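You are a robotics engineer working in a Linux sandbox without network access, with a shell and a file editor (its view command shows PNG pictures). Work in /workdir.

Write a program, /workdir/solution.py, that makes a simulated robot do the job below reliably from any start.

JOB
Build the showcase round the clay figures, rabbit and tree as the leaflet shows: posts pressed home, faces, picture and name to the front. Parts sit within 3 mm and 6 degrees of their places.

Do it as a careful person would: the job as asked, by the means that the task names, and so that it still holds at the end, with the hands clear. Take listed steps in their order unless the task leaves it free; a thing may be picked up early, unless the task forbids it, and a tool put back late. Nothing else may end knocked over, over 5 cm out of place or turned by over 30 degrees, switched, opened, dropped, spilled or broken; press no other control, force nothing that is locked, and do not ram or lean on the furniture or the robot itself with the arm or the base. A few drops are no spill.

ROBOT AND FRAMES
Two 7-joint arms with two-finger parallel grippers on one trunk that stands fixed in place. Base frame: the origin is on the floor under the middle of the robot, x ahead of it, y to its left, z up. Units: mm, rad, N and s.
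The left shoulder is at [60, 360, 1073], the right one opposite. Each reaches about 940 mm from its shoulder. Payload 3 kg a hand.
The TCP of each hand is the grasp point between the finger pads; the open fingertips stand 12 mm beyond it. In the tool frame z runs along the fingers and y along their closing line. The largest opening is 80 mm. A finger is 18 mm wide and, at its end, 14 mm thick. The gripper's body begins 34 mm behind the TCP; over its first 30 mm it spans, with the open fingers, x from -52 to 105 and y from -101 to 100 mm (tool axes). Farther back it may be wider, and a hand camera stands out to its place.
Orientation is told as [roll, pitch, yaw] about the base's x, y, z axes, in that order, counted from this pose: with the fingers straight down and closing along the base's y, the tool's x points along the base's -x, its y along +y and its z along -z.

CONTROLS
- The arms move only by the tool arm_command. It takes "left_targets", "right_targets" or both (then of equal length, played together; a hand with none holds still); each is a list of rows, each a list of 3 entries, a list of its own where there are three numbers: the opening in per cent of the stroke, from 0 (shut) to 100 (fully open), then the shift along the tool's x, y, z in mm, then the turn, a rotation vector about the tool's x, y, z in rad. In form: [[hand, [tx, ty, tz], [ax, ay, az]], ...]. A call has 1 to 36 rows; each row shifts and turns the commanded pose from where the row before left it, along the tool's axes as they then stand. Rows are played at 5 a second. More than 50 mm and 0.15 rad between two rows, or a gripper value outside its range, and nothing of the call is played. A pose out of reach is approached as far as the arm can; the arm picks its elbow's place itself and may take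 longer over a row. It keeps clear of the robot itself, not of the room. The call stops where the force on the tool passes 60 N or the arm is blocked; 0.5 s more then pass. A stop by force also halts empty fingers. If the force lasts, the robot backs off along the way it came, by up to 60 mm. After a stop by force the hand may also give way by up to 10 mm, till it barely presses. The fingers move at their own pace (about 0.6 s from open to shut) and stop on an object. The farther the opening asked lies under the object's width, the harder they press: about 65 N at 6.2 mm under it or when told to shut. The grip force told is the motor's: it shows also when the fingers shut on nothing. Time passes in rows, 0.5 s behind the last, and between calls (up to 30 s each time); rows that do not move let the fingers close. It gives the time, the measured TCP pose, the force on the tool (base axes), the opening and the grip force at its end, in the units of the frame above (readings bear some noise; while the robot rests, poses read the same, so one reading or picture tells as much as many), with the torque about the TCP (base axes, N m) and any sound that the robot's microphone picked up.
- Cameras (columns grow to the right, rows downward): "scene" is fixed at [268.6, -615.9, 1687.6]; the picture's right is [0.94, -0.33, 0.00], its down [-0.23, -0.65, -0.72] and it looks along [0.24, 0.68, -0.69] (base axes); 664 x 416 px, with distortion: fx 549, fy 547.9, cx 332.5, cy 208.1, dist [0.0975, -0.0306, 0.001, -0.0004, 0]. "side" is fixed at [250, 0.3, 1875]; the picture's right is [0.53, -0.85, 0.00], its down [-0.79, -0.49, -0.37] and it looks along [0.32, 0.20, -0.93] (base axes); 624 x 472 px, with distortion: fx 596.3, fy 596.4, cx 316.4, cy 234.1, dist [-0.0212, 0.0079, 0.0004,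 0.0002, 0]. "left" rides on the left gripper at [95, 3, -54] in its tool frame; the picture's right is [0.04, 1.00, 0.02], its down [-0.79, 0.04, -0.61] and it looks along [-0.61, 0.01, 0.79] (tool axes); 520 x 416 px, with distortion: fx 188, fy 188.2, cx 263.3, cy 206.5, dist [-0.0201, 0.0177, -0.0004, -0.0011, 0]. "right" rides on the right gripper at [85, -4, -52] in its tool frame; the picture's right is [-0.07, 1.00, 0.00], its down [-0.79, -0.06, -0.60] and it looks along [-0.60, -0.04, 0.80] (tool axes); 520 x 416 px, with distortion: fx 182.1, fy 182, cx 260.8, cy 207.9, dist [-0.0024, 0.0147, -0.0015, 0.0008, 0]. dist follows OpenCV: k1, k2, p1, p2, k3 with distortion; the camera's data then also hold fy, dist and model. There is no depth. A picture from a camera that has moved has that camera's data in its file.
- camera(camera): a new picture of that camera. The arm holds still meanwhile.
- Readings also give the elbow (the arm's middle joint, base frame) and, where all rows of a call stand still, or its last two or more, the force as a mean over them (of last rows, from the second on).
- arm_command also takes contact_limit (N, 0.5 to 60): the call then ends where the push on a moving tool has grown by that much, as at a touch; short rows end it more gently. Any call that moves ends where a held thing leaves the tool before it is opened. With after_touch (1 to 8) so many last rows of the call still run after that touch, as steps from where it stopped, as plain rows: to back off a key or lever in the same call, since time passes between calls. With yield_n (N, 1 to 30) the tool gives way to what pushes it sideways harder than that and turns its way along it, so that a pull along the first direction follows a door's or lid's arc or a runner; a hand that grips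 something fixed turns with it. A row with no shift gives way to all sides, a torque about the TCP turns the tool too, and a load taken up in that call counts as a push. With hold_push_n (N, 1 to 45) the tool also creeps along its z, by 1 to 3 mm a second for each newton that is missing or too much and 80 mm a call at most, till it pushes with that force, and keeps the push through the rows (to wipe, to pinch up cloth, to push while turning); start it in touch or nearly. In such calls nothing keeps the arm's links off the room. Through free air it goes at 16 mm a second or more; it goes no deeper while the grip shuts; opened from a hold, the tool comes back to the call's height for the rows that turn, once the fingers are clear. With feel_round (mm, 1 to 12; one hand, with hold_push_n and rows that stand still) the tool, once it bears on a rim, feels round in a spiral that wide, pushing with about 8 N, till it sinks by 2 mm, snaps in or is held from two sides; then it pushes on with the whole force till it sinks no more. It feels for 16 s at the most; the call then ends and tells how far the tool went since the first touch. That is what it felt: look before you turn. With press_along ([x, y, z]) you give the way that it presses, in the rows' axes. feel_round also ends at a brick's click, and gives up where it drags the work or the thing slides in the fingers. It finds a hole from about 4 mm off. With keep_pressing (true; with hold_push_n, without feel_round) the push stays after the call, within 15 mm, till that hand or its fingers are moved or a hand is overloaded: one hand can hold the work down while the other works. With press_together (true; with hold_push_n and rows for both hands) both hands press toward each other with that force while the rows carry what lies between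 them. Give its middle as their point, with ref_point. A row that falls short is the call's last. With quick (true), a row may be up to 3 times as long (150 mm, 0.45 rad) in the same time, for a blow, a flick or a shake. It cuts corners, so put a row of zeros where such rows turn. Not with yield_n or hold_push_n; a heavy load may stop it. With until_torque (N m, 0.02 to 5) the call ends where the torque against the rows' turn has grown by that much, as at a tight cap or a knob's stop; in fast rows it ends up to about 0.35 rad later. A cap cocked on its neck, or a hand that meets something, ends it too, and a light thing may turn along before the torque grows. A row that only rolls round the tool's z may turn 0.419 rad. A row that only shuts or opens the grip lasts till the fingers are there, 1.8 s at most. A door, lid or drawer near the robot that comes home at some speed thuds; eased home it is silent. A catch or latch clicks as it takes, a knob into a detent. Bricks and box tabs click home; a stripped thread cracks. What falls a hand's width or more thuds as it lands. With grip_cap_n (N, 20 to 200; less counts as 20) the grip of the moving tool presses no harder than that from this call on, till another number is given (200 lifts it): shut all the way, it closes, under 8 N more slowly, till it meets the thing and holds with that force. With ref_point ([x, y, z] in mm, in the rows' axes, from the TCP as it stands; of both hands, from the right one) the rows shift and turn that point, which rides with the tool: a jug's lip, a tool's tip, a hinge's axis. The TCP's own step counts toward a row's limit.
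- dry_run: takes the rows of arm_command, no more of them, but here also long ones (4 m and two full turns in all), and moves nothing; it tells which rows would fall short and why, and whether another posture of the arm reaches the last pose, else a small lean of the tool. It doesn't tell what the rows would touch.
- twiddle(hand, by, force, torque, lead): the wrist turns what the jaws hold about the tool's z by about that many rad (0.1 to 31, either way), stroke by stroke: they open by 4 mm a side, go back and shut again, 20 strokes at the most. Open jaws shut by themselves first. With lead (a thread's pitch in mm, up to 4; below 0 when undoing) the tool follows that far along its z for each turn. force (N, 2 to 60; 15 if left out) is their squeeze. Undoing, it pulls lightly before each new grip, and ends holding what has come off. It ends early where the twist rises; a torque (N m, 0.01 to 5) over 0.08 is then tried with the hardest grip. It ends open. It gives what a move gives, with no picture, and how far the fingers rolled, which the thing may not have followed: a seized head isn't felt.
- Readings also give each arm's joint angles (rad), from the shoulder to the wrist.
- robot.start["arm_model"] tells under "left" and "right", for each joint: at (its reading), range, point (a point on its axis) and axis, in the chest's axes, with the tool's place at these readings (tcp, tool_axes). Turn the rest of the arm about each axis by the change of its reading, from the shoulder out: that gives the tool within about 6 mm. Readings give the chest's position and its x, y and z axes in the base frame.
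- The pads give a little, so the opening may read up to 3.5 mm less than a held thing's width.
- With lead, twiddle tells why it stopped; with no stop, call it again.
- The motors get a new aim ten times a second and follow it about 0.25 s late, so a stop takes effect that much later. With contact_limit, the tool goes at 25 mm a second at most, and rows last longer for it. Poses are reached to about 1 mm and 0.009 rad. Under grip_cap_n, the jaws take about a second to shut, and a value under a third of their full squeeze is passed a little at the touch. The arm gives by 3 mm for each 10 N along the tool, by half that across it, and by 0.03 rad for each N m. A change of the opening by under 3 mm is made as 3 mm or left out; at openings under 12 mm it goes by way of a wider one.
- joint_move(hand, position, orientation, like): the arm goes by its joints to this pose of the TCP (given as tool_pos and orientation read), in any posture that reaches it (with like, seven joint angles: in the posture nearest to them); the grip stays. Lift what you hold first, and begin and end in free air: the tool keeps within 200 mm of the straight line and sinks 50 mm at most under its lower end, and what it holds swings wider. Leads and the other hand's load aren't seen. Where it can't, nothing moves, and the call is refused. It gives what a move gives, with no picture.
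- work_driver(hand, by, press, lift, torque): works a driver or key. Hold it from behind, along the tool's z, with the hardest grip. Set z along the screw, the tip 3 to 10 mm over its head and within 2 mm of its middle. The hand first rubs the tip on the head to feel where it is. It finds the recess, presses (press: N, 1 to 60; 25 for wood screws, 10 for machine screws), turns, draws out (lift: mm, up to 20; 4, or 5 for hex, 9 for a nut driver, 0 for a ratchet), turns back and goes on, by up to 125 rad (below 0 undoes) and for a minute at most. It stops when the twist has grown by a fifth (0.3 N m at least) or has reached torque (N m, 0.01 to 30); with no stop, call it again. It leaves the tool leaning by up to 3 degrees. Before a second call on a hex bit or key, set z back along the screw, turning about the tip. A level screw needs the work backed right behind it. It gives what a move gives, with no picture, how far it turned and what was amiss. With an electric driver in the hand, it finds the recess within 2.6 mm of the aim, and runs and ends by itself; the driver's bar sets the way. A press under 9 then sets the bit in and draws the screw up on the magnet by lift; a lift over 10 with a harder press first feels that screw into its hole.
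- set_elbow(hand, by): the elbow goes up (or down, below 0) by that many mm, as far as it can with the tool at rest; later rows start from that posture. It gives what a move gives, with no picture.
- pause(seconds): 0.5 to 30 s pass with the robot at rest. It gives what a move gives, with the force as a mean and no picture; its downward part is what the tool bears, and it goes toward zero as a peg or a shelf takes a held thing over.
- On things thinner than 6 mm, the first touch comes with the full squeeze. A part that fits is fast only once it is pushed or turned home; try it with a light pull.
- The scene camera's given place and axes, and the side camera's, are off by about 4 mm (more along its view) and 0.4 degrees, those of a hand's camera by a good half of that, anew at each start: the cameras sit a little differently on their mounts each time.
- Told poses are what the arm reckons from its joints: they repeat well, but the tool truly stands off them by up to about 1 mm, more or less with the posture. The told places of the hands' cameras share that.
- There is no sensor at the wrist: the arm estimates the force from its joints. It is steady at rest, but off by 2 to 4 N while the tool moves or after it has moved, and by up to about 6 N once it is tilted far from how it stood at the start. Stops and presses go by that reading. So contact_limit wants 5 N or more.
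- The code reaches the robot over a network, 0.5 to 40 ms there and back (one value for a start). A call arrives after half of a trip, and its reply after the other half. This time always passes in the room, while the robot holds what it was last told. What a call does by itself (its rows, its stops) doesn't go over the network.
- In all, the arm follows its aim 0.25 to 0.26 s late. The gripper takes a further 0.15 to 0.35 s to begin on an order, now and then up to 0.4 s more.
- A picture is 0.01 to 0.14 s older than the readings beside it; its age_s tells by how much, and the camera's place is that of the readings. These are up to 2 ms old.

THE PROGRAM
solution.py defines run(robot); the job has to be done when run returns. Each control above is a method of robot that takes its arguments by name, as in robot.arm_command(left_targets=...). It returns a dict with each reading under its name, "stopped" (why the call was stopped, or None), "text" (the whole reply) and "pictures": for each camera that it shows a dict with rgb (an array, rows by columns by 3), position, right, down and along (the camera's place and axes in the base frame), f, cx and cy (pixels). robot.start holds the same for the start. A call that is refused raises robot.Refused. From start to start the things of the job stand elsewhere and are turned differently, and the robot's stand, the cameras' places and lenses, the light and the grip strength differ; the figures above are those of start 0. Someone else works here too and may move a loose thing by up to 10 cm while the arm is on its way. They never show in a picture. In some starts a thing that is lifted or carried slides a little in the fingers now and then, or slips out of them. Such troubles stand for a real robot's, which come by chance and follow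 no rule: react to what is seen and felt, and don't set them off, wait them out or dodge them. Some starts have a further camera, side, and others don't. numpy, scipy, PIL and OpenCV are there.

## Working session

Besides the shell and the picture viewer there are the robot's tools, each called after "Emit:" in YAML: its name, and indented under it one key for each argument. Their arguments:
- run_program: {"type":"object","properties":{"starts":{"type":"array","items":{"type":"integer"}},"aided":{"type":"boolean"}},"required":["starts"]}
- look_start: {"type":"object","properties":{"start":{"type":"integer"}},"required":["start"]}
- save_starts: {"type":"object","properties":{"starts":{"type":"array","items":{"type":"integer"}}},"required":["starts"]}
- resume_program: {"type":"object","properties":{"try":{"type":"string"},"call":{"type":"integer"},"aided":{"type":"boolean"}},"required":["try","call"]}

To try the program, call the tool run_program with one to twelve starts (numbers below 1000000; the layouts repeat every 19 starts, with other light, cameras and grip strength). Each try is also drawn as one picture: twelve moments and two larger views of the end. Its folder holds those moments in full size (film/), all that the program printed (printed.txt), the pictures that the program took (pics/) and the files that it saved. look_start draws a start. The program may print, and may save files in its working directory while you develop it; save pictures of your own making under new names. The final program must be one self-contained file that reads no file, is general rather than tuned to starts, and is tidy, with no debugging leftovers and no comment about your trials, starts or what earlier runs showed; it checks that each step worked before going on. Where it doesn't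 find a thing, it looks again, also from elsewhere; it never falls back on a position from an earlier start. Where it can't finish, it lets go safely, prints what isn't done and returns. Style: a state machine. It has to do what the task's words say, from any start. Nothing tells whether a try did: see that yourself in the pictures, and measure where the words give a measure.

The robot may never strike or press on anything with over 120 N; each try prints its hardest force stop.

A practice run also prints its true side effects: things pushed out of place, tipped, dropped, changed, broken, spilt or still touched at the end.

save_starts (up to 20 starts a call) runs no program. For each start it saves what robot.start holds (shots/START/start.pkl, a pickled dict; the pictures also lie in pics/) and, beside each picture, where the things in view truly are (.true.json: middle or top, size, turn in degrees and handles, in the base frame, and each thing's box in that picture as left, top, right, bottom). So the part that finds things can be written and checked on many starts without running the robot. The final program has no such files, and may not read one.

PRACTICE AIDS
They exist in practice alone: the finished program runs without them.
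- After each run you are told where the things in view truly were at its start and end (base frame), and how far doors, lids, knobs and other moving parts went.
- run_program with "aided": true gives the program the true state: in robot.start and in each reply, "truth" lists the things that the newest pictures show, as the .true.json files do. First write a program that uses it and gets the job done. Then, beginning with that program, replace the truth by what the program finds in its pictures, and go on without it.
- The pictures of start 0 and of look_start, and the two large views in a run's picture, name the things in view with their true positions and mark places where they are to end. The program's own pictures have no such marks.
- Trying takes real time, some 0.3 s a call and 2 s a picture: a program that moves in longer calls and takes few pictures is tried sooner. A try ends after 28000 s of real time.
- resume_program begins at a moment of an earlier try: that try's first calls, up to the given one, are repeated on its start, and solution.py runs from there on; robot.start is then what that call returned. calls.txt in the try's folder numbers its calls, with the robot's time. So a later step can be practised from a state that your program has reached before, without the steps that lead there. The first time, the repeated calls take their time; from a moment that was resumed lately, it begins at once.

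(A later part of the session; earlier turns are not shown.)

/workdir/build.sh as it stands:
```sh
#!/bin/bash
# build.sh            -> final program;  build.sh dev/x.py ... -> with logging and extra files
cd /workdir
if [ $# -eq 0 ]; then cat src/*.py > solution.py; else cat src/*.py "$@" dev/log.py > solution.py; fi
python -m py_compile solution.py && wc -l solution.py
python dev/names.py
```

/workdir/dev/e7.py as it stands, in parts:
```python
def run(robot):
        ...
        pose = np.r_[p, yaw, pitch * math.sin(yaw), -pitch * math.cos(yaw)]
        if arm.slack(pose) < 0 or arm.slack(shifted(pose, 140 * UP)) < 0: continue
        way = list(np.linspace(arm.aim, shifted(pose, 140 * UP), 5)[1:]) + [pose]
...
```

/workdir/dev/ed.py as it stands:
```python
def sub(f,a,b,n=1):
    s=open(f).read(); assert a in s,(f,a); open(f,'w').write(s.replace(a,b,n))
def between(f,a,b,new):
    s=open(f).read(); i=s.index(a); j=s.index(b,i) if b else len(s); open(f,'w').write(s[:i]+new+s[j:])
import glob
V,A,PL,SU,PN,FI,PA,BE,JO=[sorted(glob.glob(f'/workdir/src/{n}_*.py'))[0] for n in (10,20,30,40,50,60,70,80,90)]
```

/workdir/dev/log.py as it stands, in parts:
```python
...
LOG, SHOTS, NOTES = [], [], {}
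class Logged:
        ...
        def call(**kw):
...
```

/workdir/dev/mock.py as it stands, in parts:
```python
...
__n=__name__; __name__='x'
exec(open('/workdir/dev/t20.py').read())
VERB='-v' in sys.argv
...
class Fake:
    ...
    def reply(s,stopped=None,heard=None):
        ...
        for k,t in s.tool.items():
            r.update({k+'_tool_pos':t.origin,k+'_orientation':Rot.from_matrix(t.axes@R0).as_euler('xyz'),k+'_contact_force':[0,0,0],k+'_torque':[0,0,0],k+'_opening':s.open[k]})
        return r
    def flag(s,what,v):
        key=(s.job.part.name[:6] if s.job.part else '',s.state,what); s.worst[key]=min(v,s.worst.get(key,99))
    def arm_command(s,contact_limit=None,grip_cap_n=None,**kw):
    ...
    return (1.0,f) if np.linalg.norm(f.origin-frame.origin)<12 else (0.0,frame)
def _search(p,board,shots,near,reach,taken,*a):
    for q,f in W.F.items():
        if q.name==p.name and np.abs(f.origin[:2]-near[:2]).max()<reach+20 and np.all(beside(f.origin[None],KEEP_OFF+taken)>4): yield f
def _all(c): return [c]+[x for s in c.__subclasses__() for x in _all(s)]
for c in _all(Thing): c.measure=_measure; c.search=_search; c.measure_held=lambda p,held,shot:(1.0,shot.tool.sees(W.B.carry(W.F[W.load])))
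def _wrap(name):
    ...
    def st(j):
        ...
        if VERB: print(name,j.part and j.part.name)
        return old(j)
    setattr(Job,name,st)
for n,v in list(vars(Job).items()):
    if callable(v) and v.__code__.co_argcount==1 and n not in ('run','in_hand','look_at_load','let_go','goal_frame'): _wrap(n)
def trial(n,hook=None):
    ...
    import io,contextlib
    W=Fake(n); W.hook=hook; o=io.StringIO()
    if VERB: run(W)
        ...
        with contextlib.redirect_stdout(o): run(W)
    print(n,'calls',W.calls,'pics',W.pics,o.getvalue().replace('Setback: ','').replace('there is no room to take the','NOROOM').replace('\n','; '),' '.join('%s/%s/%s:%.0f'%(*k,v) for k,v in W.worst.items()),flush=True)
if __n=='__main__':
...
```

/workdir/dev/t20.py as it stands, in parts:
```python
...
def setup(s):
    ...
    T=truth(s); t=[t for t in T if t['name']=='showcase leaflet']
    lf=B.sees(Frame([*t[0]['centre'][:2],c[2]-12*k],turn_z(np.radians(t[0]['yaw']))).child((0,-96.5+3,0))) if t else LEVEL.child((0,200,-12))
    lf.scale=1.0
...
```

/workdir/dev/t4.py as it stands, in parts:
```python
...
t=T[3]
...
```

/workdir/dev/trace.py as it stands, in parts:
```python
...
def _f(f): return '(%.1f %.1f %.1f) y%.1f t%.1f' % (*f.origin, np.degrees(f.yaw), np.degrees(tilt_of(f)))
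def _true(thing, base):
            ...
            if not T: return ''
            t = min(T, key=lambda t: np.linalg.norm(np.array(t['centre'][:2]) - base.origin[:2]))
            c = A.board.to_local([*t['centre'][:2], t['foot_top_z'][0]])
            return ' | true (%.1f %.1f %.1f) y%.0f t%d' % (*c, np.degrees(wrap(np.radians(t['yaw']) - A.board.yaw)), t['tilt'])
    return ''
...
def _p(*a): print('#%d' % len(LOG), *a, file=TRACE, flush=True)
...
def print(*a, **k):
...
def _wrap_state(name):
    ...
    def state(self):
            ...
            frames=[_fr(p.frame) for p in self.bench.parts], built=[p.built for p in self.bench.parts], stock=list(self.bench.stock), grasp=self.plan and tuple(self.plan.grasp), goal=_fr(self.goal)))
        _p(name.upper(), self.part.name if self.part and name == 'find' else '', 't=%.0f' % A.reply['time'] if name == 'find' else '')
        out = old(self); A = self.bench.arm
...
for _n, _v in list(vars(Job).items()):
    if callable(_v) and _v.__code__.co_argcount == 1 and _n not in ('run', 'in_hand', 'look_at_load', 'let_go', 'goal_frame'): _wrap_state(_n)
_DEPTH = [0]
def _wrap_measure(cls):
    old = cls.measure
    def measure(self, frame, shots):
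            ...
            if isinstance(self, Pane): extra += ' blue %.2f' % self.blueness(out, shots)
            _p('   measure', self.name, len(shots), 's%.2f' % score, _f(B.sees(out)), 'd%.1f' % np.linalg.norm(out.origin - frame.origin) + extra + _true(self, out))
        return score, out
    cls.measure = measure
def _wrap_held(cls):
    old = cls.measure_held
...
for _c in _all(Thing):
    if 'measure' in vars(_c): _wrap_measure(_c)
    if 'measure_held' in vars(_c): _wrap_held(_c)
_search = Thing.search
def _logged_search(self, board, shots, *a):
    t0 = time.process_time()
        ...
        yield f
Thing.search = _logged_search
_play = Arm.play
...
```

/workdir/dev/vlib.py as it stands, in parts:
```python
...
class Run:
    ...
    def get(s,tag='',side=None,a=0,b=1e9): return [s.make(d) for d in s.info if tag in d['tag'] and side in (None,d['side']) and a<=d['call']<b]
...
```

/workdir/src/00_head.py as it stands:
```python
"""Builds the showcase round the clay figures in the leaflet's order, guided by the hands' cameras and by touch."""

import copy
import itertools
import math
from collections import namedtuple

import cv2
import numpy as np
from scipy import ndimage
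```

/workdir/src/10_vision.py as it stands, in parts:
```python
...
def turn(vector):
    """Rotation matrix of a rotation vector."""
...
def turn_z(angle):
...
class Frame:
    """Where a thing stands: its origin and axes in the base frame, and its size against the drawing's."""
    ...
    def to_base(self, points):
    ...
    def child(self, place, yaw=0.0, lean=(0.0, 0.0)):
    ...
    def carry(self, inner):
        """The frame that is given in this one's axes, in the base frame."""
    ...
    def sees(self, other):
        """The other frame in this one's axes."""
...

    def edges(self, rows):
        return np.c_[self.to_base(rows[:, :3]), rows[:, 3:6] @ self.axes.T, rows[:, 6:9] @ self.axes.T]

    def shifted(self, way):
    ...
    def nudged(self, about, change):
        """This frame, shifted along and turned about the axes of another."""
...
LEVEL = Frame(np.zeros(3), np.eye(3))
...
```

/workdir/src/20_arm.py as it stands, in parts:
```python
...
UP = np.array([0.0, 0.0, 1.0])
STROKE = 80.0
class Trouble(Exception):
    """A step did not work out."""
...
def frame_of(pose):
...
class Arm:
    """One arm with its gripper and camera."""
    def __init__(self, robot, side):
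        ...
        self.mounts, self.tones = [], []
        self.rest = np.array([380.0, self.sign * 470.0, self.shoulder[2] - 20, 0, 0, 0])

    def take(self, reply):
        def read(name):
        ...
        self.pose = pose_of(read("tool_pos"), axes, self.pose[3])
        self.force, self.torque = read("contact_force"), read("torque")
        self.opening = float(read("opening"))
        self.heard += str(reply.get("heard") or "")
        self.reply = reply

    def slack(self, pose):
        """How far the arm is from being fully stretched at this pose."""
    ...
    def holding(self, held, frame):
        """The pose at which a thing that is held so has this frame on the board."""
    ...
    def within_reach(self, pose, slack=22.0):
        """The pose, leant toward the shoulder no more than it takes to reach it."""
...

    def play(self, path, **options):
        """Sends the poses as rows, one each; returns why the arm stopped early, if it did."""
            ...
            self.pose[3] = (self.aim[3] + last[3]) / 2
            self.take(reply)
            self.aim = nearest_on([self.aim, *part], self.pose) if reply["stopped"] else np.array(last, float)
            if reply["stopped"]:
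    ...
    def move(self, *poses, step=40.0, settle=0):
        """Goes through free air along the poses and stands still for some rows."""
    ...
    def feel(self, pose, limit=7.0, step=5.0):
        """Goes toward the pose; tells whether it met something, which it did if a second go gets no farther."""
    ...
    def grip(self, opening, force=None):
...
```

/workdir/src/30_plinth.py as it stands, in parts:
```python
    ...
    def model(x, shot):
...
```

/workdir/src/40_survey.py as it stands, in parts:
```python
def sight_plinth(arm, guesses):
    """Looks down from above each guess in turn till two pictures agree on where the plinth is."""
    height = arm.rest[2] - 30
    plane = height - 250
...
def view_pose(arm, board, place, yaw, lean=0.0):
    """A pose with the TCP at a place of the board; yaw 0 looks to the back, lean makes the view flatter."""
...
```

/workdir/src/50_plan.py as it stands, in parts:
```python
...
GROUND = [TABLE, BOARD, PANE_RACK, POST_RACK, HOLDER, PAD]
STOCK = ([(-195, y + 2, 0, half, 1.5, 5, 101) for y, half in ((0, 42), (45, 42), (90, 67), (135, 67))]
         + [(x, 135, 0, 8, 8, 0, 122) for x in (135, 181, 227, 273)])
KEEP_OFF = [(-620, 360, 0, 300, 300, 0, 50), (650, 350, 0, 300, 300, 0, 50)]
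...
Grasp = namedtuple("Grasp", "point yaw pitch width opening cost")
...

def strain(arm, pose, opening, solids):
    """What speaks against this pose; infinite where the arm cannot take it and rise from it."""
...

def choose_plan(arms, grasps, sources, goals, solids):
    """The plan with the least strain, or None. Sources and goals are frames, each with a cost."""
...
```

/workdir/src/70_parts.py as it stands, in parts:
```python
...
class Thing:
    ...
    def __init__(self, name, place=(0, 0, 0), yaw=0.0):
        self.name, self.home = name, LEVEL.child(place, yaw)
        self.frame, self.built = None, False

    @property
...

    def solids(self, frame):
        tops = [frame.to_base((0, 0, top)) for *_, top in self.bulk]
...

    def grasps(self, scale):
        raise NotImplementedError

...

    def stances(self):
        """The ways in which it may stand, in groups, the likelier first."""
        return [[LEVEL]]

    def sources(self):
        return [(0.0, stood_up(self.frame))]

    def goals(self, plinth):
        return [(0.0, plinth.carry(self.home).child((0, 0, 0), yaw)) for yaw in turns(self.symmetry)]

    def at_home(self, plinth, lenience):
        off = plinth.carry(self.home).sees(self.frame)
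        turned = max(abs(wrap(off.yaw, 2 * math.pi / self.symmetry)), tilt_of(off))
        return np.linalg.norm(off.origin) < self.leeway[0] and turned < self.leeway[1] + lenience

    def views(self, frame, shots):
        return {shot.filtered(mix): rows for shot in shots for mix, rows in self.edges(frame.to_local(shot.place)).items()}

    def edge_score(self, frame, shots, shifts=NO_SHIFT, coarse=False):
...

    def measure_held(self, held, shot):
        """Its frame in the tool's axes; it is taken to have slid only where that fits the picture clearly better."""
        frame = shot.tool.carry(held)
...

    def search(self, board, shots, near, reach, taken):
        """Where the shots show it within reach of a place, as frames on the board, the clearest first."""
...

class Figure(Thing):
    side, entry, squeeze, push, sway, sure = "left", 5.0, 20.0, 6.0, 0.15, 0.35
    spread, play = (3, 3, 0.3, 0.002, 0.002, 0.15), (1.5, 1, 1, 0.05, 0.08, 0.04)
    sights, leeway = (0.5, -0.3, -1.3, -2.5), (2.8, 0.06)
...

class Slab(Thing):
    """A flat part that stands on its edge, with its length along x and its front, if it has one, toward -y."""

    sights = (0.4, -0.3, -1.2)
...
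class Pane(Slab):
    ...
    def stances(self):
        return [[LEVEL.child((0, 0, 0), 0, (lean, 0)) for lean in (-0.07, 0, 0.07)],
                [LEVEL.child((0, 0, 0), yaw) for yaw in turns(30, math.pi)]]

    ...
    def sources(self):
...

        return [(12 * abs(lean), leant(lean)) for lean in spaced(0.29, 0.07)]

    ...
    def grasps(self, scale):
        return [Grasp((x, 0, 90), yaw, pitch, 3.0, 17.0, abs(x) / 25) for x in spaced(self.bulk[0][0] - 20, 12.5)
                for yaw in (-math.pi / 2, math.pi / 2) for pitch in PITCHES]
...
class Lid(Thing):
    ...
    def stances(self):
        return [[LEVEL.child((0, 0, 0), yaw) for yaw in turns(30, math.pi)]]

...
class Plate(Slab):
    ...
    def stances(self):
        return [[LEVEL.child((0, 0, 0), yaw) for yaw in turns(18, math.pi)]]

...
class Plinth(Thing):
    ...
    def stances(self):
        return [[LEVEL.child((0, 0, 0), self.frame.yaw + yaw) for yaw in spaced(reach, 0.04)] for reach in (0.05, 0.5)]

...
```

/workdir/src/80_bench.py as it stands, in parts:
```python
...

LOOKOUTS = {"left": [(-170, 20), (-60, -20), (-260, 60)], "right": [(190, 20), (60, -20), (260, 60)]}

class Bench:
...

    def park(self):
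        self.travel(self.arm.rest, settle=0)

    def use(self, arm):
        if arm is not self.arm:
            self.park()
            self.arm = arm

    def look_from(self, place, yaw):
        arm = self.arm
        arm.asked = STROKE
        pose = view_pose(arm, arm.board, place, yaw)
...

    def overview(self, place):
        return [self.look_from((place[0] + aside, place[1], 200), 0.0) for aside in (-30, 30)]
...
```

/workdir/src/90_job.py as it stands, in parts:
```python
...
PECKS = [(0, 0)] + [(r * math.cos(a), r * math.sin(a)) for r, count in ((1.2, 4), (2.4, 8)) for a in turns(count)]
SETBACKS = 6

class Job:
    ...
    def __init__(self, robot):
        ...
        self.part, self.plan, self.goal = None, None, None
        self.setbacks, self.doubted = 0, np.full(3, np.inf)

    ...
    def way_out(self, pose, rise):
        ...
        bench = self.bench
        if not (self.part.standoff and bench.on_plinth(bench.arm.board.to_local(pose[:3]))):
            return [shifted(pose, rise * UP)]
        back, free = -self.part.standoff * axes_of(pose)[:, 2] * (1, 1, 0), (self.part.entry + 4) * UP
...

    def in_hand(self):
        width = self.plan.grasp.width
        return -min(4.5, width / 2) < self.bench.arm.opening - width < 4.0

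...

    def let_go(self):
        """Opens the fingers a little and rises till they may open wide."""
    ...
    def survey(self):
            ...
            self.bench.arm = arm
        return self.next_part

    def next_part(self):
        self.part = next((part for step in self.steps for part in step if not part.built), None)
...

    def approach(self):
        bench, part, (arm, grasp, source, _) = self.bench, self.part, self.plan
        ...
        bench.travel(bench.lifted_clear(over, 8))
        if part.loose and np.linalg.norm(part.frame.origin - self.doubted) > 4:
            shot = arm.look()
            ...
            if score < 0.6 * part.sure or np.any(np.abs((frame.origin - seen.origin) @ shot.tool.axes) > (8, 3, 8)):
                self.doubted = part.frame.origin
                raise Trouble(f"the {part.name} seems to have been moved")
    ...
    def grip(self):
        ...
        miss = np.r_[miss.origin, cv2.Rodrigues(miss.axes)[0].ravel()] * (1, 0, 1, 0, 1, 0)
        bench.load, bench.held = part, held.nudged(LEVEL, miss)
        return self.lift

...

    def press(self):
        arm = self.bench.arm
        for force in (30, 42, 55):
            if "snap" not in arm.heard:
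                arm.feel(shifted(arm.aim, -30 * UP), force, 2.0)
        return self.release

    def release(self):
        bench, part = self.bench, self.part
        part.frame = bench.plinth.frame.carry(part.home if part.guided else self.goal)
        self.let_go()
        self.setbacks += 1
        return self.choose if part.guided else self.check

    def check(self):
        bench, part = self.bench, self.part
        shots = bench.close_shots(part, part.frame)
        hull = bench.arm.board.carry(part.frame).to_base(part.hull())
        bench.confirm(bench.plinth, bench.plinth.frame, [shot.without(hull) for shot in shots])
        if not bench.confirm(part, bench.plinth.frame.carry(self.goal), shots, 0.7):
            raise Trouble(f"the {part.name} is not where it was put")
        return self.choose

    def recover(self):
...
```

View /workdir/v/a.png

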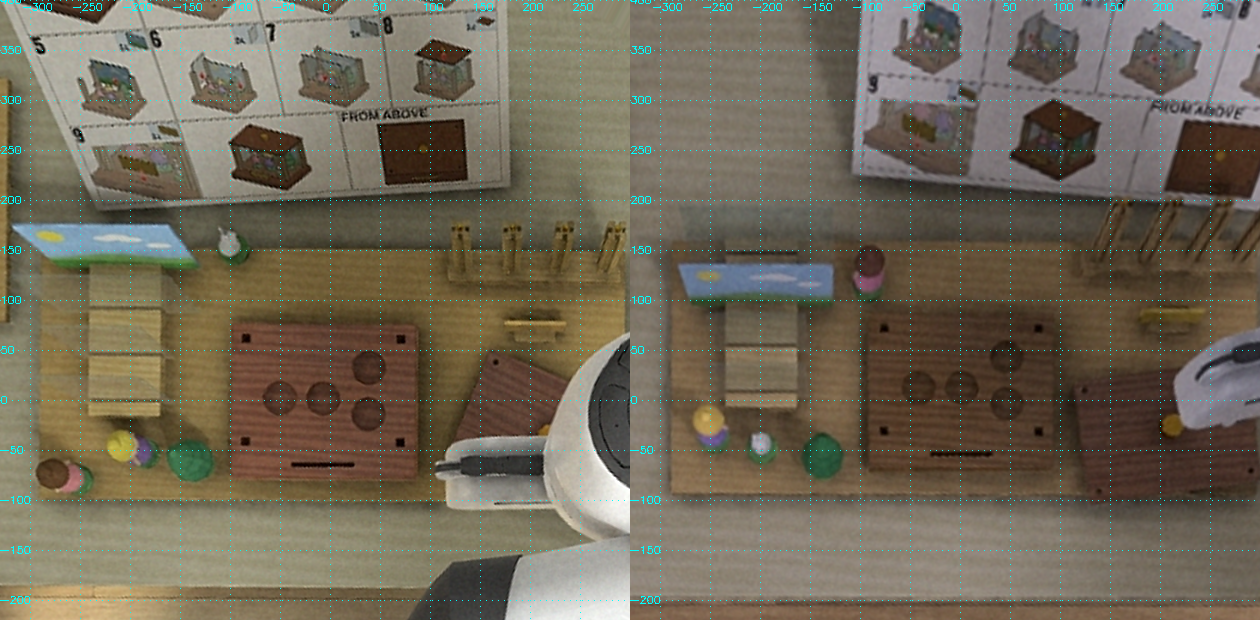

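```bash
cd /workdir && mkdir -p old && cp -r src old/src_017
cat > /tmp/e.py <<'EOF'
exec(open('/workdir/dev/ed.py').read())
sub('/workdir/src/00_head.py','import itertools','import heapq\nimport itertools')
# arm
sub(A,'self.rest = np.array([380.0, self.sign * 470.0, self.shoulder[2] - 20, 0, 0, 0])','''self.rest = np.array([600.0, self.sign * 560.0, self.shoulder[2] - 80, 0, 0, 0])
        self.easy_joints = list(model["at"])''')
sub(A,'''        self.force, self.torque = read("contact_force"), read("torque")
        self.opening = float(read("opening"))
''','''        self.joints, self.opening = read("joint angles"), float(read("opening"))
''')
sub(A,'        self.reply = reply\n','')
between(A,'    def play(','            self.take(reply)\n','''    def targets(self, path):
        """The rows that lead through the poses, as the argument of a call."""
        rows = []
        for last, pose in zip([self.aim, *path], path):
            step = frame_of(last).sees(frame_of(pose))
            rows.append([100 * self.asked / STROKE, step.origin.tolist(), cv2.Rodrigues(step.axes)[0].ravel().tolist()])
        return {f"{self.side}_targets": rows}

    def can_follow(self, poses):
        path = [step for ends in zip([self.aim, *poses], poses) for step in np.linspace(*ends, 6)[1:]]
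        return "fall short" not in self.robot.dry_run(**self.targets(path))["text"]

    def cramped(self):
        """Whether the shoulder or the wrist has swung over into a posture that leaves little play."""
        return (self.joints[1] < 0 and abs(self.joints[2]) > 1.2) or abs(self.joints[4]) > 1.7

    def unwind(self):
        """Goes from its rest into free air, takes its easy posture there and comes back."""
        self.move(shifted(self.rest, (-120, -40 * self.sign, 70)))
        self.take(self.robot.joint_move(hand=self.side, position=self.aim[:3].tolist(), orientation=[0, 0, 0],
                                        like=self.easy_joints))
        self.aim = self.pose.copy()
        self.move(self.rest)

    def play(self, path, **options):
        """Sends the poses as rows, one each; returns why the arm stopped early, if it did."""
        for first in range(0, len(path), 36):
            part = path[first:first + 36]
            reply = self.robot.arm_command(**self.targets(part), **options)
            self.pose[3] = (self.aim[3] + part[-1][3]) / 2
''')
sub(A,'else np.array(last, float)','else np.array(part[-1], float)')
sub(SU,'height = arm.rest[2] - 30','height = arm.shoulder[2] - 50')
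# planner
sub(PN,'[(x, 135, 0, 8, 8, 0, 122) for x in (135, 181, 227, 273)])','[(x, 135, 0, 8, 8, 0, 120) for x in (135, 181, 227, 273)])')
sub(PN,'def strain(arm, pose, opening, solids):','def strain(arm, pose, rise, opening, solids):')
sub(PN,'shifted(pose, 140 * UP)','shifted(pose, rise * UP)')
between(PN,'def choose_plan(',None,'''def ranked_plans(arms, grasps, sources, goals, solids):
    """The plans with their costs, the cheapest first. Sources and goals are frames, each with a cost."""
    def strain_at(plan, frame, rise):
        pose = plan.arm.holding(held_by(plan.grasp, plan.arm.board.scale), frame)
        return strain(plan.arm, pose, rise, plan.grasp.opening, solids)

    def add(cost, plan, checked=False):
        if cost < math.inf:
            heapq.heappush(heap, (cost, next(order), plan, checked))

    heap, order = [], itertools.count()
    for (rank, arm), grasp, (extra, source) in itertools.product(enumerate(arms), grasps, sources):
        add(0.7 * rank + extra + grasp.cost, Plan(arm, grasp, source, None))
    while heap:
        cost, _, plan, checked = heapq.heappop(heap)
        if checked:
            yield cost, plan
        elif plan.goal:
            add(cost + strain_at(plan, plan.goal, 140), plan, True)
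        else:
            cost += strain_at(plan, plan.source, 60)
            for extra, goal in goals:
                add(cost + extra, plan._replace(goal=goal))
''')
# things
sub(PA,'''        self.frame, self.built = None, False
''','''        self.frame, self.built, self.fallen, self.clicked = None, False, False, False
''')
between(PA,'    def solids(self, frame):','    def edges(','''    def middle(self, frame):
        return frame.to_base((0, 0, (self.height - self.foot) / 2))

    def solids(self, frame):
        if tilt_of(frame) > 0.3:
            hull = frame.to_base(self.hull()).astype(np.float32)
            middle, (width, depth), angle = cv2.minAreaRect(hull[:, :2].copy())
            return [(*middle, math.radians(angle), width / 2, depth / 2, 0, hull[:, 2].max())]
        tops = [frame.to_base((0, 0, top)) for *_, top in self.bulk]
        return [(*top[:2], frame.yaw, *shape[:3], top[2]) for top, shape in zip(tops, self.bulk)]

''')
between(PA,'    def stances(self):','    def sources(','''    def stances(self):
        """The ways in which it may stand on a spot."""
        return [LEVEL.child((0, 0, self.foot))]

    def falls(self):
        """The ways in which it may lie on a spot after a fall."""
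        return []

    def laid(self, height, heading, slope=0.0, roll=0.0):
        """Its frame when it lies on its back with its middle at this height over the origin."""
        axes = turn_z(heading) @ turn([slope - math.pi / 2, 0, 0]) @ turn_z(roll)
        return Frame(height * UP - axes @ self.middle(LEVEL), axes)

    def twins(self, frame):
        """The frames in which it looks much the same."""
        return []

''')
sub(PA,'''    def measure_held(self, held, shot):
        """Its frame in''','''    def measure_fallen(self, frame, shots):
        """The same where it may lie at any height and slant."""
        ways = np.vstack([np.zeros(6), np.eye(6)[3:], -np.eye(6)[3:]])
        for step, angle in ((4.0, 0.2), (2.5, 0.12), (1.6, 0.08), (1.0, 0.04)):
            about = Frame(self.middle(frame), frame.axes)
            frames = [frame.nudged(about, angle * way) for way in ways] + self.twins(frame)
            shifts = np.array(list(itertools.product(spaced(3.1 * step, step), repeat=3)))
            frame = self.best_of(frames, shots, shifts, coarse=step > 2)[1]
        fits = [self.fit(start, shots, (3, 3, 3, 0.06, 0.06, 0.06)) for start in [frame] + self.twins(frame)[:1]]
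        return self.best_of(fits, shots, NO_SHIFT)

    def measure_held(self, held, shot):
        """Its frame in''')
between(PA,'    def search(self, board','\n\nclass Figure','''    def search(self, board, shots, tiles, fallen):
        """The score and frame of the best match on the tiles, each of which is an array of spots on the board."""
        stances, measure = (self.falls(), self.measure_fallen) if fallen else (self.stances(), self.measure)
        peaks = [self.best_of([board.child(spots[0]).carry(stance) for stance in stances], shots,
                              board.to_base(spots) - board.to_base(spots[0]), coarse=True) for spots in tiles if stances]
        peaks.sort(key=lambda peak: -peak[0])
        exact = [measure(frame, shots) for score, frame in peaks[:4 if fallen else 8] if score > 0.7 * peaks[0][0]]
        return max(exact, key=lambda match: match[0], default=(0.0, None))
''')
sub(PA,'''    def grasps(self, scale):
        point, width = self.head''','''    def falls(self):
        return [self.laid(14, heading, -0.1, roll) for heading in turns(12) for roll in turns(2 if self.symmetry == 1 else 1)]

    def twins(self, frame):
        return [frame.child((0, 0, 0), yaw) for yaw in turns(12 // self.symmetry)[1:]]

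    def grasps(self, scale):
        point, width = self.head''')
between(PA,'''    def stances(self):
        return [[LEVEL], [''','\n\nclass Slab','''    def stances(self):
        return [LEVEL.child((0, 0, self.foot), yaw) for yaw in spaced(0.5 * self.fallen, 0.5)]

    def falls(self):
        return [self.laid(8, heading) for heading in turns(36, math.pi)]

    def twins(self, frame):
        return [frame.child((0, 0, 100), 0, (math.pi, 0))]

    def grasps(self, scale):
        return [Grasp((0, 0, z), yaw, pitch, 16 * scale, 16 * scale + 11, cost)
                for z, cost in ((78, 0.0), (90, 0.6)) for yaw in turns(4) for pitch in PITCHES]
''')
sub(PA,'''        return [[LEVEL.child((0, 0, 0), 0, (lean, 0)) for lean in (-0.07, 0, 0.07)],
                [LEVEL.child((0, 0, 0), yaw) for yaw in turns(30, math.pi)]]''','''        return [LEVEL.child((0, 0, 0), 0, (lean, 0)) for lean in (-0.07, 0, 0.07)]''')
sub(PA,'return [[LEVEL.child((0, 0, 0), yaw) for yaw in turns(30, math.pi)]]','return [LEVEL.child((0, 0, 0), yaw) for yaw in turns(30, math.pi)]\n\n    falls = stances')
sub(PA,'return [[LEVEL.child((0, 0, 0), yaw) for yaw in turns(18, math.pi)]]','''return [LEVEL.child((0, 0, 0), yaw) for yaw in turns(18, math.pi)]

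    def falls(self):
        return [self.laid(2, heading) for heading in turns(18, math.pi)]''')
sub(PA,'return [[LEVEL.child((0, 0, 0), self.frame.yaw + yaw) for yaw in spaced(reach, 0.04)] for reach in (0.05, 0.5)]','return [LEVEL.child((0, 0, 0), self.frame.yaw + yaw) for yaw in spaced(0.4, 0.04)]')
sub(PA,'[(12 * abs(lean), leant(lean)) for lean in spaced(0.29, 0.07)]','[(8 * abs(lean), leant(lean)) for lean in spaced(0.43, 0.07)]')
sub(PA,'3.0, 17.0, abs(x) / 25','3.0, 20.0, abs(x) / 25')
# bench
sub(BE,'LOOKOUTS = {"left": [(-170, 20), (-60, -20), (-260, 60)], "right": [(190, 20), (60, -20), (260, 60)]}','''# Where the left hand looks from, with its yaw; the right hand's lookouts are their mirror images.
LOOKOUTS = [(-180, 20, 0.0), (-50, -50, 0.0), (-20, 90, -1.5), (-270, -20, 0.0)]
NO_PLAN = 100.0, None''')
between(BE,'    def park(self)','    def look_from','''    def park(self):
        self.travel(self.arm.rest, settle=0)

    def use(self, arm):
        if arm is not self.arm or arm.cramped():
            self.park()
            self.arm = arm
        if arm.cramped():
            arm.unwind()

''')
between(BE,'    def overview(',None,'''    def close_shots(self, thing):
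        if thing.fallen:
            top = thing.middle(thing.frame) + 65 * UP
            return [self.look_from(top, self.arm.sign * yaw) for yaw in Figure.sights]
        top = thing.frame.to_base((0, 0, thing.height)) + 36 * UP
        return [self.look_from(top, self.arm.sign * yaw) for yaw in thing.sights]

    def confirm(self, thing, frame, shots, strictness=1.0):
        """Measures the thing near the frame; tells whether the shots show it there."""
        measure = thing.measure_fallen if thing.fallen and thing.falls() else thing.measure
        score, frame = measure(self.arm.board.carry(frame), shots)
        seen = score > strictness * thing.sure
        if seen:
            self.note(thing, frame)
        return seen

    def tiles(self, thing, near, reach, barred, fallen):
        """The free spots round a place, tile by tile, each at the height at which the thing would rest there."""
        plinth = [] if thing is self.plinth else self.plinth.solids(self.plinth.frame)
        taken = KEEP_OFF + barred + [solid for solid in self.things(thing) if not (thing.fallen and solid in plinth)]
        for middle in level_shifts(reach, 40) + (*near[:2], 0):
            spots = middle + level_shifts(21, max(thing.grid, 3.0 * fallen))
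            spots[:, 2] = top_under(spots, GROUND + plinth, 6)
            if thing.nest and not fallen:
                spots[beside(spots, thing.nest[:1])[0] < 0, 2] = thing.nest[1] - thing.foot
            spots = spots[np.all(beside(spots, taken if plinth else KEEP_OFF) > 4, 0) & (np.abs(spots[:, 1]) < 195)]
            if len(spots):
                yield spots

    def search(self, thing, shots, near, reach, barred):
        """The score and frame of the best match near a place, standing or, if need be, lying."""
        best = thing.search(self.arm.board, shots, self.tiles(thing, near, reach, barred, False), False)
        if thing.fallen:
            lying = thing.search(self.arm.board, shots, self.tiles(thing, near, reach, barred, True), True)
            best = max(best, lying, key=lambda match: match[0])
        return best

    def scan(self, things, barred):
        """Looks from one lookout after another till all the things are clearly seen; each gets its likeliest frame."""
        best = dict.fromkeys(things, 0.0)
        for arm in sorted(self.arms.values(), key=lambda arm: arm.side != things[0].side):
            self.use(arm)
            for x, y, yaw in LOOKOUTS:
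                shots = [self.look_from((arm.sign * x + aside, y, 200), arm.sign * yaw) for aside in (-30, 30)]
                best = {thing: score for thing, score in best.items()
                        if thing.fallen or not (thing.frame and self.confirm(thing, thing.frame, shots))}
                for thing in list(best):
                    score, frame = self.search(thing, shots, (arm.sign * x, y), 165, barred)
                    if score > thing.sure:
                        self.note(thing, frame)
                        del best[thing]
                    elif score > max(best[thing], 0.6 * thing.sure):
                        best[thing], thing.frame = score, arm.board.sees(frame)
                if not best:
                    return

    def inspect(self, part):
        """Measures the part, and the figures beside it, from close by; tells whether it is there."""
        self.use(min(self.arms.values(), key=lambda arm: arm.sign * part.frame.origin[0] - 120 * (arm is self.arm)))
        shots = self.close_shots(part)
        if not self.confirm(part, part.frame, shots):
            score, frame = self.search(part, shots, part.middle(part.frame), 0, [])
            if score < part.sure:
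                return False
            self.note(part, frame)
        for other in self.parts:
            if isinstance(other, Figure) and other is not part and other.frame and not other.built:
                if np.linalg.norm(other.frame.origin - part.frame.origin) < 120:
                    self.confirm(other, other.frame, shots)
        return True

    def plans(self, part):
        if not part.frame:
            return iter(())
        scale = self.arm.board.scale
        arms = sorted(self.arms.values(), key=lambda arm: arm is not self.arm)
        grasps = [grasp for grasp in part.grasps(scale) if part.fits_hand(grasp, scale)]
        return ranked_plans(arms, grasps, part.sources(), part.goals(self.plinth.frame), self.solids(part))

    def easiest(self, parts):
        """The part that, together with the next one after it, takes the least strain."""
        def effort(part):
            first = next(self.plans(part), NO_PLAN)[0]
            part.built = True
            second = min(next(self.plans(other), NO_PLAN)[0] for other in parts if other is not part)
            part.built = False
            return 1.2 * first + second

        return min(parts, key=effort) if len(parts) > 1 else parts[0]
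''')
# job
sub(JO,'SETBACKS = 6','SETBACKS = 10')
sub(JO,'self.setbacks, self.doubted = 0, np.full(3, np.inf)','self.setbacks, self.begun, self.barred, self.doubted = 0, False, [], {}')
between(JO,'    def next_part(','    def approach(','''    def scan(self):
        """Looks over the parts of the first step that is not done, and settles on one of them."""
        bench = self.bench
        waiting = next(filter(None, ([part for part in step if not part.built] for step in self.steps)), None)
        if not waiting or self.setbacks >= SETBACKS:
            return self.finish
        figures = [part for part in bench.parts if isinstance(part, Figure) and not part.built and part not in waiting]
        bench.scan(waiting + figures, self.barred)
        if not (self.begun and self.part in waiting):
            self.part = bench.easiest(waiting)
        return self.inspect

    def inspect(self):
        part = self.part
        if part.frame and self.bench.inspect(part):
            return self.choose
        if part.frame and part.fallen:
            self.barred.append((*part.middle(part.frame)[:2], 0, 0, 0, 12, 0))
        part.frame, part.fallen = None, True
        self.setbacks += 1
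        raise Trouble(f"the {part.name} was not found")

    def choose(self):
        bench, part = self.bench, self.part
        if part.at_home(bench.plinth.frame, 0.01 * min(self.setbacks - 1, 4)):
            if part.snaps and not part.clicked:
                return self.press_down
            part.built, part.fallen = True, False
            self.setbacks, self.begun, self.barred = 0, False, []
            return self.scan
        if self.setbacks >= SETBACKS:
            return self.finish
        for _, plan in itertools.islice(bench.plans(part), 12):
            bench.use(plan.arm)
            held = held_by(plan.grasp, plan.arm.board.scale)
            ends = [plan.arm.holding(held, frame) for frame in (plan.source, plan.goal)]
            if plan.arm.can_follow([plan.arm.within_reach(shifted(end, rise * UP), 3.0) for end in ends for rise in (140, 0, 140)]):
                self.plan, self.goal = plan, bench.plinth.frame.sees(plan.goal)
                return self.approach
        self.begun = False
        self.setbacks += 1
        raise Trouble(f"there is no room to take the {part.name}")

''')
sub(JO,'        return self.next_part\n','        return self.scan\n')
sub(JO,'np.linalg.norm(part.frame.origin - self.doubted) > 4:','not self.trusted(part):')
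sub(JO,'self.doubted = part.frame.origin','self.doubted[part] = part.frame.origin')
sub(JO,'''    def in_hand(self):''','''    def trusted(self, thing):
        """Whether the thing once seemed to have been moved and a closer look found it in the same place."""
        return thing in self.doubted and np.linalg.norm(thing.frame.origin - self.doubted[thing]) < 4

    def in_hand(self):''')
sub(JO,'opening - width < 4.0','opening - width < 4.0 + 12 * min(tilt_of(self.plan.source), 0.4)')
sub(JO,'''        bench.load, bench.held = part, held.nudged(LEVEL, miss)
''','''        bench.load, bench.held, self.begun = part, held.nudged(LEVEL, miss), True
''')
sub(JO,'''        return self.release

    def release(self):
        bench, part = self.bench, self.part
        part.frame = bench.plinth.frame.carry(part.home if part.guided else self.goal)
''','''        return self.release

    def press_down(self):
        """Presses a post that has not clicked home yet with a shut hand."""
        bench, arm, part = self.bench, self.bench.arm, self.part
        top = view_pose(arm, arm.board, bench.plinth.frame.carry(part.home).to_base((6, 0, part.height + 12)), 0.0)
        bench.travel(shifted(top, 20 * UP))
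        arm.grip(0)
        arm.heard, part.clicked = "", True
        self.push_home()
        arm.move(shifted(top, 30 * UP), step=12)
        return self.choose

    def release(self):
        bench, part = self.bench, self.part
        part.frame = bench.plinth.frame.carry(part.home if part.guided else self.goal)
        part.fallen, part.clicked = False, "snap" in bench.arm.heard
''')
between(JO,'    def press(self):','        return self.release\n\n    def press_down','''    def press(self):
        self.push_home()
''')
sub(JO,'''    def let_go(self):''','''    def push_home(self):
        arm = self.bench.arm
        for force in (30, 42, 55):
            if "snap" not in arm.heard:
                arm.feel(shifted(arm.aim, -30 * UP), force, 2.0)

    def let_go(self):''')
sub(JO,'bench.close_shots(part, part.frame)','bench.close_shots(part)')
sub(JO,'''shots, 0.7):
''','''shots, 0.7):
            part.fallen = True
''')
sub(JO,'''        self.let_go()
        return self.next_part if self.setbacks < SETBACKS else self.finish''','''        elif bench.load:
            self.part.fallen = True
        self.let_go()
        return self.scan''')
sub(JO,'if not (self.part.standoff and','if not (self.part and self.part.standoff and')
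M='/workdir/dev/mock.py'
between(M,'def _search(','def _all(','''def _search(p,board,shots,tiles,fallen):
    S=np.vstack(list(tiles)+[np.full((1,3),999.)])
    for q,f in W.F.items():
        if q.name==p.name and (tilt_of(f)>.5)==fallen and np.linalg.norm(S[:,:2]-q.middle(f)[:2],axis=1).min()<4.3: return 1.0,W.B.carry(f)
    return 0.0,None
''')
sub(M,'c.measure=_measure;','c.measure=c.measure_fallen=_measure;')
sub(M,"k+'_contact_force':[0,0,0],k+'_torque':[0,0,0],","k+'_joint angles':np.zeros(7),")
sub(M,"    def flag(","    def dry_run(s,**k): return dict(text='')\n    def flag(")
sub(M,"'let_go','goal_frame')","'let_go','goal_frame','push_home')")
sub(M,"        return old(j)\n","""        out=old(j)
        if name=='choose' and out==j.approach:
            a,g,src,goal=j.plan; p=j.part; P=[a.holding(held_by(g,a.board.scale),f) for f in (src,goal)]; room=min(clearance(a,q,g.opening,j.bench.solids(p)) for q in P); sl=min(a.slack(q) for q in P)
            if room<4.5 or tilt_of(src)>.1 or sl<22 or abs(g.pitch)>.5 and not isinstance(p,Plate): print('[%s %s x%d z%d y%d p%.2f l%.2f r%.1f s%d]'%(p.name[:6],a.side[0],g.point[0],g.point[2],round(np.degrees(g.yaw)),g.pitch,tilt_of(src),room,sl),end=' ')
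        return out
""")
sub(M,"'calls',W.calls,","'cpu%.0f'%(time.process_time()-t0),'calls',W.calls,"); sub(M,"W=Fake(n);","t0=time.process_time(); W=Fake(n);")
sub('/workdir/dev/t20.py','else LEVEL.child((0,200,-12))','else (lambda y,a:LEVEL.child((0,y,-12),np.radians(a)))(*{4:(230,7),6:(208,3.5),7:(183,.6),11:(215,-4),12:(203,-5),15:(206,0),18:(206,5.2)}.get(s%19,(200,0)))')
T='/workdir/dev/trace.py'
sub(T,"'let_go', 'goal_frame')","'let_go', 'goal_frame', 'push_home')")
sub(T,"name == 'find'","name == 'inspect'",9)
between(T,'def _logged_search','Thing.search =','''def _logged_search(self, board, shots, tiles, fallen):
    t0 = time.process_time(); s, f = _search(self, board, shots, tiles, fallen)
    _p('   search', self.name, 'lying' * fallen, 's%.2f' % s, f and _f(board.sees(f)), 'cpu %.1f' % (time.process_time() - t0) + (_true(self, f) if f else ''))
    return s, f
_take = Arm.take
def _logged_take(self, reply):
    self.reply = reply; self.force = np.array(reply[self.side + '_contact_force']); _take(self, reply)
Arm.take = _logged_take
_can = Arm.can_follow
def _logged_can(self, poses):
    ok = _can(self, poses)
    if not ok: _p('   dry', self.side, self.joints, LOG[-1][2]['text'][:150])
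    return ok
Arm.can_follow = _logged_can
_unwind = Arm.unwind
def _logged_unwind(self):
    q = self.joints; _unwind(self); _p('   unwind', self.side, q, self.joints)
Arm.unwind = _logged_unwind
''')
sub(T,'''def _wrap_measure(cls):
    old = cls.measure''','''def _wrap_measure(cls, which):
    old = getattr(cls, which)''')
sub(T,"    cls.measure = measure\n","    setattr(cls, which, measure)\n")
sub(T,"_p('   measure', self.name","_p('  ', which.split('_')[-1], self.name")
sub(T,"    if 'measure' in vars(_c): _wrap_measure(_c)","    for _w in ('measure', 'measure_fallen'):\n        if _w in vars(_c): _wrap_measure(_c, _w)")
sub(T,"np.array(t['centre'][:2]) - base.origin[:2]","np.array(t['centre'][:2]) - thing.middle(base)[:2]")
sub(T,"            return ' | true","            if t['tilt'] > 20: return ' | LIES t%d err %s' % (t['tilt'], np.round(thing.middle(base) - t['centre'], 1))\n            return ' | true")
EOF
python /tmp/e.py; ./build.sh dev/trace.py
export OMP_NUM_THREADS=1 && (timeout 570 python dev/mock.py 0 1 2 3 4 5 6 7 8 9 > /tmp/o1 2>&1 & timeout 570 python dev/mock.py 10 11 12 13 14 15 16 17 18 > /tmp/o2 2>&1; wait; cat /tmp/o1 /tmp/o2 | sed 's/The showcase is built.;/OK/')
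```

```text
1925 solution.py
long line 1679 132
0 cpu16 calls 347 pics 134 OK  
1 cpu15 calls 347 pics 134 OK  
2 cpu16 calls 346 pics 134 OK  
3 cpu16 calls 349 pics 134 OK  
4 cpu16 calls 347 pics 134 [rabbit l x0 z22 y210 p0.00 l0.00 r4.2 s119] [pink f l x0 z61 y195 p0.00 l0.00 r7.9 s19] OK  
5 cpu17 calls 347 pics 134 OK  
6 cpu6 calls 71 pics 39 NOROOM rabbit; NOROOM rabbit; NOROOM rabbit; NOROOM rabbit; NOROOM rabbit; Not done: rabbit, pink figure, purple figure, post, post, post, post, backdrop, narrow pane, narrow pane, wide pane, lid, name plate;  
7 cpu15 calls 347 pics 134 OK  
8 cpu17 calls 353 pics 134 [purple l x0 z61 y315 p0.30 l0.00 r4.4 s289] [name p r x0 z25 y0 p0.75 l0.00 r4.3 s135] OK  
9 cpu15 calls 345 pics 134 [purple l x0 z61 y165 p0.00 l0.00 r3.9 s277] OK  
10 cpu16 calls 347 pics 134 OK  
11 cpu21 calls 371 pics 141 [rabbit l x0 z38 y30 p0.30 l0.00 r3.3 s57] [pink f r x0 z61 y240 p0.45 l0.00 r8.5 s11] [backdr r x50 z90 y90 p0.60 l0.14 r1.8 s20] [wide p l x0 z90 y-90 p0.00 l0.42 r10.9 s24] [name p r x0 z25 y0 p0.75 l0.00 r4.3 s204] OK  backdr/insert/post:2 backdr/release/post:2 backdr/release/tree:2
12 cpu19 calls 352 pics 134 [backdr r x12 z90 y90 p0.75 l0.00 r2.2 s24] [wide p r x37 z90 y90 p0.45 l0.35 r10.9 s28] [name p r x0 z25 y0 p0.75 l0.00 r4.3 s253] OK  
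13 cpu16 calls 345 pics 134 [rabbit l x0 z25 y240 p-0.60 l0.00 r8.7 s116] OK  
14 cpu16 calls 346 pics 134 [rabbit l x0 z24 y15 p0.60 l0.00 r6.6 s217] OK  
15 cpu16 calls 348 pics 134 [rabbit l x0 z24 y15 p0.60 l0.00 r9.1 s144] OK  
16 cpu15 calls 346 pics 134 [rabbit l x0 z24 y45 p0.60 l0.00 r7.6 s145] OK  
17 cpu15 calls 346 pics 134 [rabbit l x0 z38 y15 p-0.30 l0.00 r2.0 s188] OK  
18 cpu15 calls 350 pics 134 [rabbit l x0 z25 y195 p-0.60 l0.00 r8.3 s148] [name p r x0 z25 y0 p0.75 l0.00 r4.5 s171] OK  
```

```bash
cd /workdir; cat > /tmp/b.py <<'EOF'
__name__='x'
exec(open('/workdir/dev/t20.py').read())
for s in (6,17,11,4):
    b,steps,F,B=setup(s); k=B.scale
    for p in b.parts:
        if isinstance(p,Figure): b.note(p,B.carry(F[p]))
    p=b.parts[0]; b.parts[1].built=s!=6; S=b.solids(p); a=b.arms['left']; print(s,[(q.name[:3],F[q].origin[:2].round()) for q in b.parts[:4]],np.degrees(F[p].yaw).round(),a.leaflet.origin,np.degrees(a.leaflet.yaw).round())
    for y,floor,w in ((0.3,7.5,20),(-3.6,22,15.5)):
        o=''
        for pitch in np.arange(-8,8)*.15:
            R=[]
            for yaw in turns(72):
                g=Grasp((0,y,tips_over(floor,pitch,k)),yaw,pitch,w*k,w*k+10,0); P=a.holding(held_by(g,k),F[p])
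                if max(x.slack(P) for x in b.arms.values())>15 and p.fits_hand(g,k): R.append((clearance(a,P,g.opening,S),np.degrees(yaw)))
            if R and max(R)[0]>1: o+=' p%.2f r%.1f y%.0f|'%(pitch,*max(R))
        print('  ',floor,o)
EOF
python /tmp/b.py
```

```text
6 [('rab', array([-91., 153.])), ('tre', array([-125.,  -59.])), ('pin', array([-246.,  -74.])), ('pur', array([-179.,  -48.]))] 127.0 [  0. 208. -12.] 4.0
   7.5 
   22  p-1.05 r6.2 y105|Traceback (most recent call last):
  File "/tmp/b.py", line 4, in <module>
    b,steps,F,B=setup(s); k=B.scale
                ~~~~~^^^
  File "<string>", line 6, in setup
TypeError: 'list' object is not callable
```

```bash
cd /workdir && sed -i 's/R=\[\]/Q=[]/; s/R.append((clearance(a,P,g.opening,S),np.degrees(yaw)))/Q.append((clearance(a,P,g.opening,S),np.degrees(yaw),gap_to(B.to_local(frame_of(P).to_base(hand_points(g.opening))),S)))/; s/if R and max(R)\[0\]>1: o+=.*/if Q and max(Q)[0]>(-3 if s==6 else 2): o+=" p%.2f r%.1f y%.0f (%.0f)|"%(pitch,*max(Q))/' /tmp/b.py; python /tmp/b.py
```

```text
6 [('rab', array([-91., 153.])), ('tre', array([-125.,  -59.])), ('pin', array([-246.,  -74.])), ('pur', array([-179.,  -48.]))] 127.0 [  0. 208. -12.] 4.0
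   7.5 
   22  p-1.05 r6.2 y105 (6)|
17 [('rab', array([-232.,  -34.])), ('tre', array([-125.,  -58.])), ('pin', array([-75., 122.])), ('pur', array([-173.,  -72.]))] 176.0 [  0. 200. -12.] 0.0
   7.5  p-0.90 r4.2 y325 (4)| p-0.75 r3.1 y325 (3)| p-0.60 r2.7 y320 (3)| p0.60 r2.7 y140 (3)|
   22  p-1.20 r5.5 y335 (6)| p-1.05 r4.6 y335 (5)| p-0.90 r3.0 y335 (3)| p-0.75 r3.2 y330 (3)| p-0.45 r2.8 y15 (3)| p-0.30 r2.6 y10 (3)| p0.75 r3.2 y150 (3)|
11 [('rab', array([-194.,  -52.])), ('tre', array([-134.,  -67.])), ('pin', array([-90., 108.])), ('pur', array([-241.,  -42.]))] -10.0 [  0. 215. -12.] -4.0
   7.5  p-1.05 r2.2 y225 (2)| p-0.90 r9.5 y240 (10)| p-0.75 r8.6 y235 (9)| p-0.60 r6.8 y230 (7)| p-0.45 r5.2 y225 (5)| p0.30 r4.2 y45 (4)| p0.45 r5.2 y45 (5)| p0.60 r6.8 y50 (7)|
   22  p-1.20 r6.7 y225 (7)| p-1.05 r13.1 y245 (14)| p-0.90 r12.3 y240 (13)| p-0.75 r10.7 y235 (11)| p-0.60 r9.3 y230 (10)| p-0.45 r7.8 y225 (8)| p-0.30 r6.8 y220 (7)| p0.30 r6.8 y40 (7)| p0.45 r7.8 y45 (8)| p0.60 r9.3 y50 (10)| p0.75 r10.7 y55 (11)|
4 [('rab', array([-186.,  -71.])), ('tre', array([-138.,  -78.])), ('pin', array([-85., 150.])), ('pur', array([-236.,  -38.]))] 164.0 [  0. 230. -12.] 7.0
   7.5  p-1.05 r11.8 y30 (13)| p-0.90 r16.8 y75 (18)| p-0.75 r18.0 y70 (19)| p-0.60 r18.0 y65 (19)| p-0.45 r15.6 y60 (17)| p-0.30 r2.2 y70 (2)| p0.00 r6.3 y210 (7)| p0.15 r13.0 y210 (14)| p0.30 r17.9 y215 (19)| p0.45 r18.0 y240 (19)| p0.60 r18.0 y245 (19)|
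   22  p-1.20 r15.7 y45 (17)| p-1.05 r25.5 y70 (27)| p-0.90 r24.2 y65 (26)| p-0.75 r23.3 y60 (25)| p-0.60 r22.6 y60 (24)| p-0.45 r22.2 y55 (24)| p-0.30 r20.0 y50 (21)| p0.00 r5.1 y235 (5)| p0.15 r10.6 y205 (11)| p0.30 r17.7 y230 (19)| p0.45 r22.2 y235 (24)| p0.60 r22.6 y240 (24)| p0.75 r22.8 y245 (24)|
```

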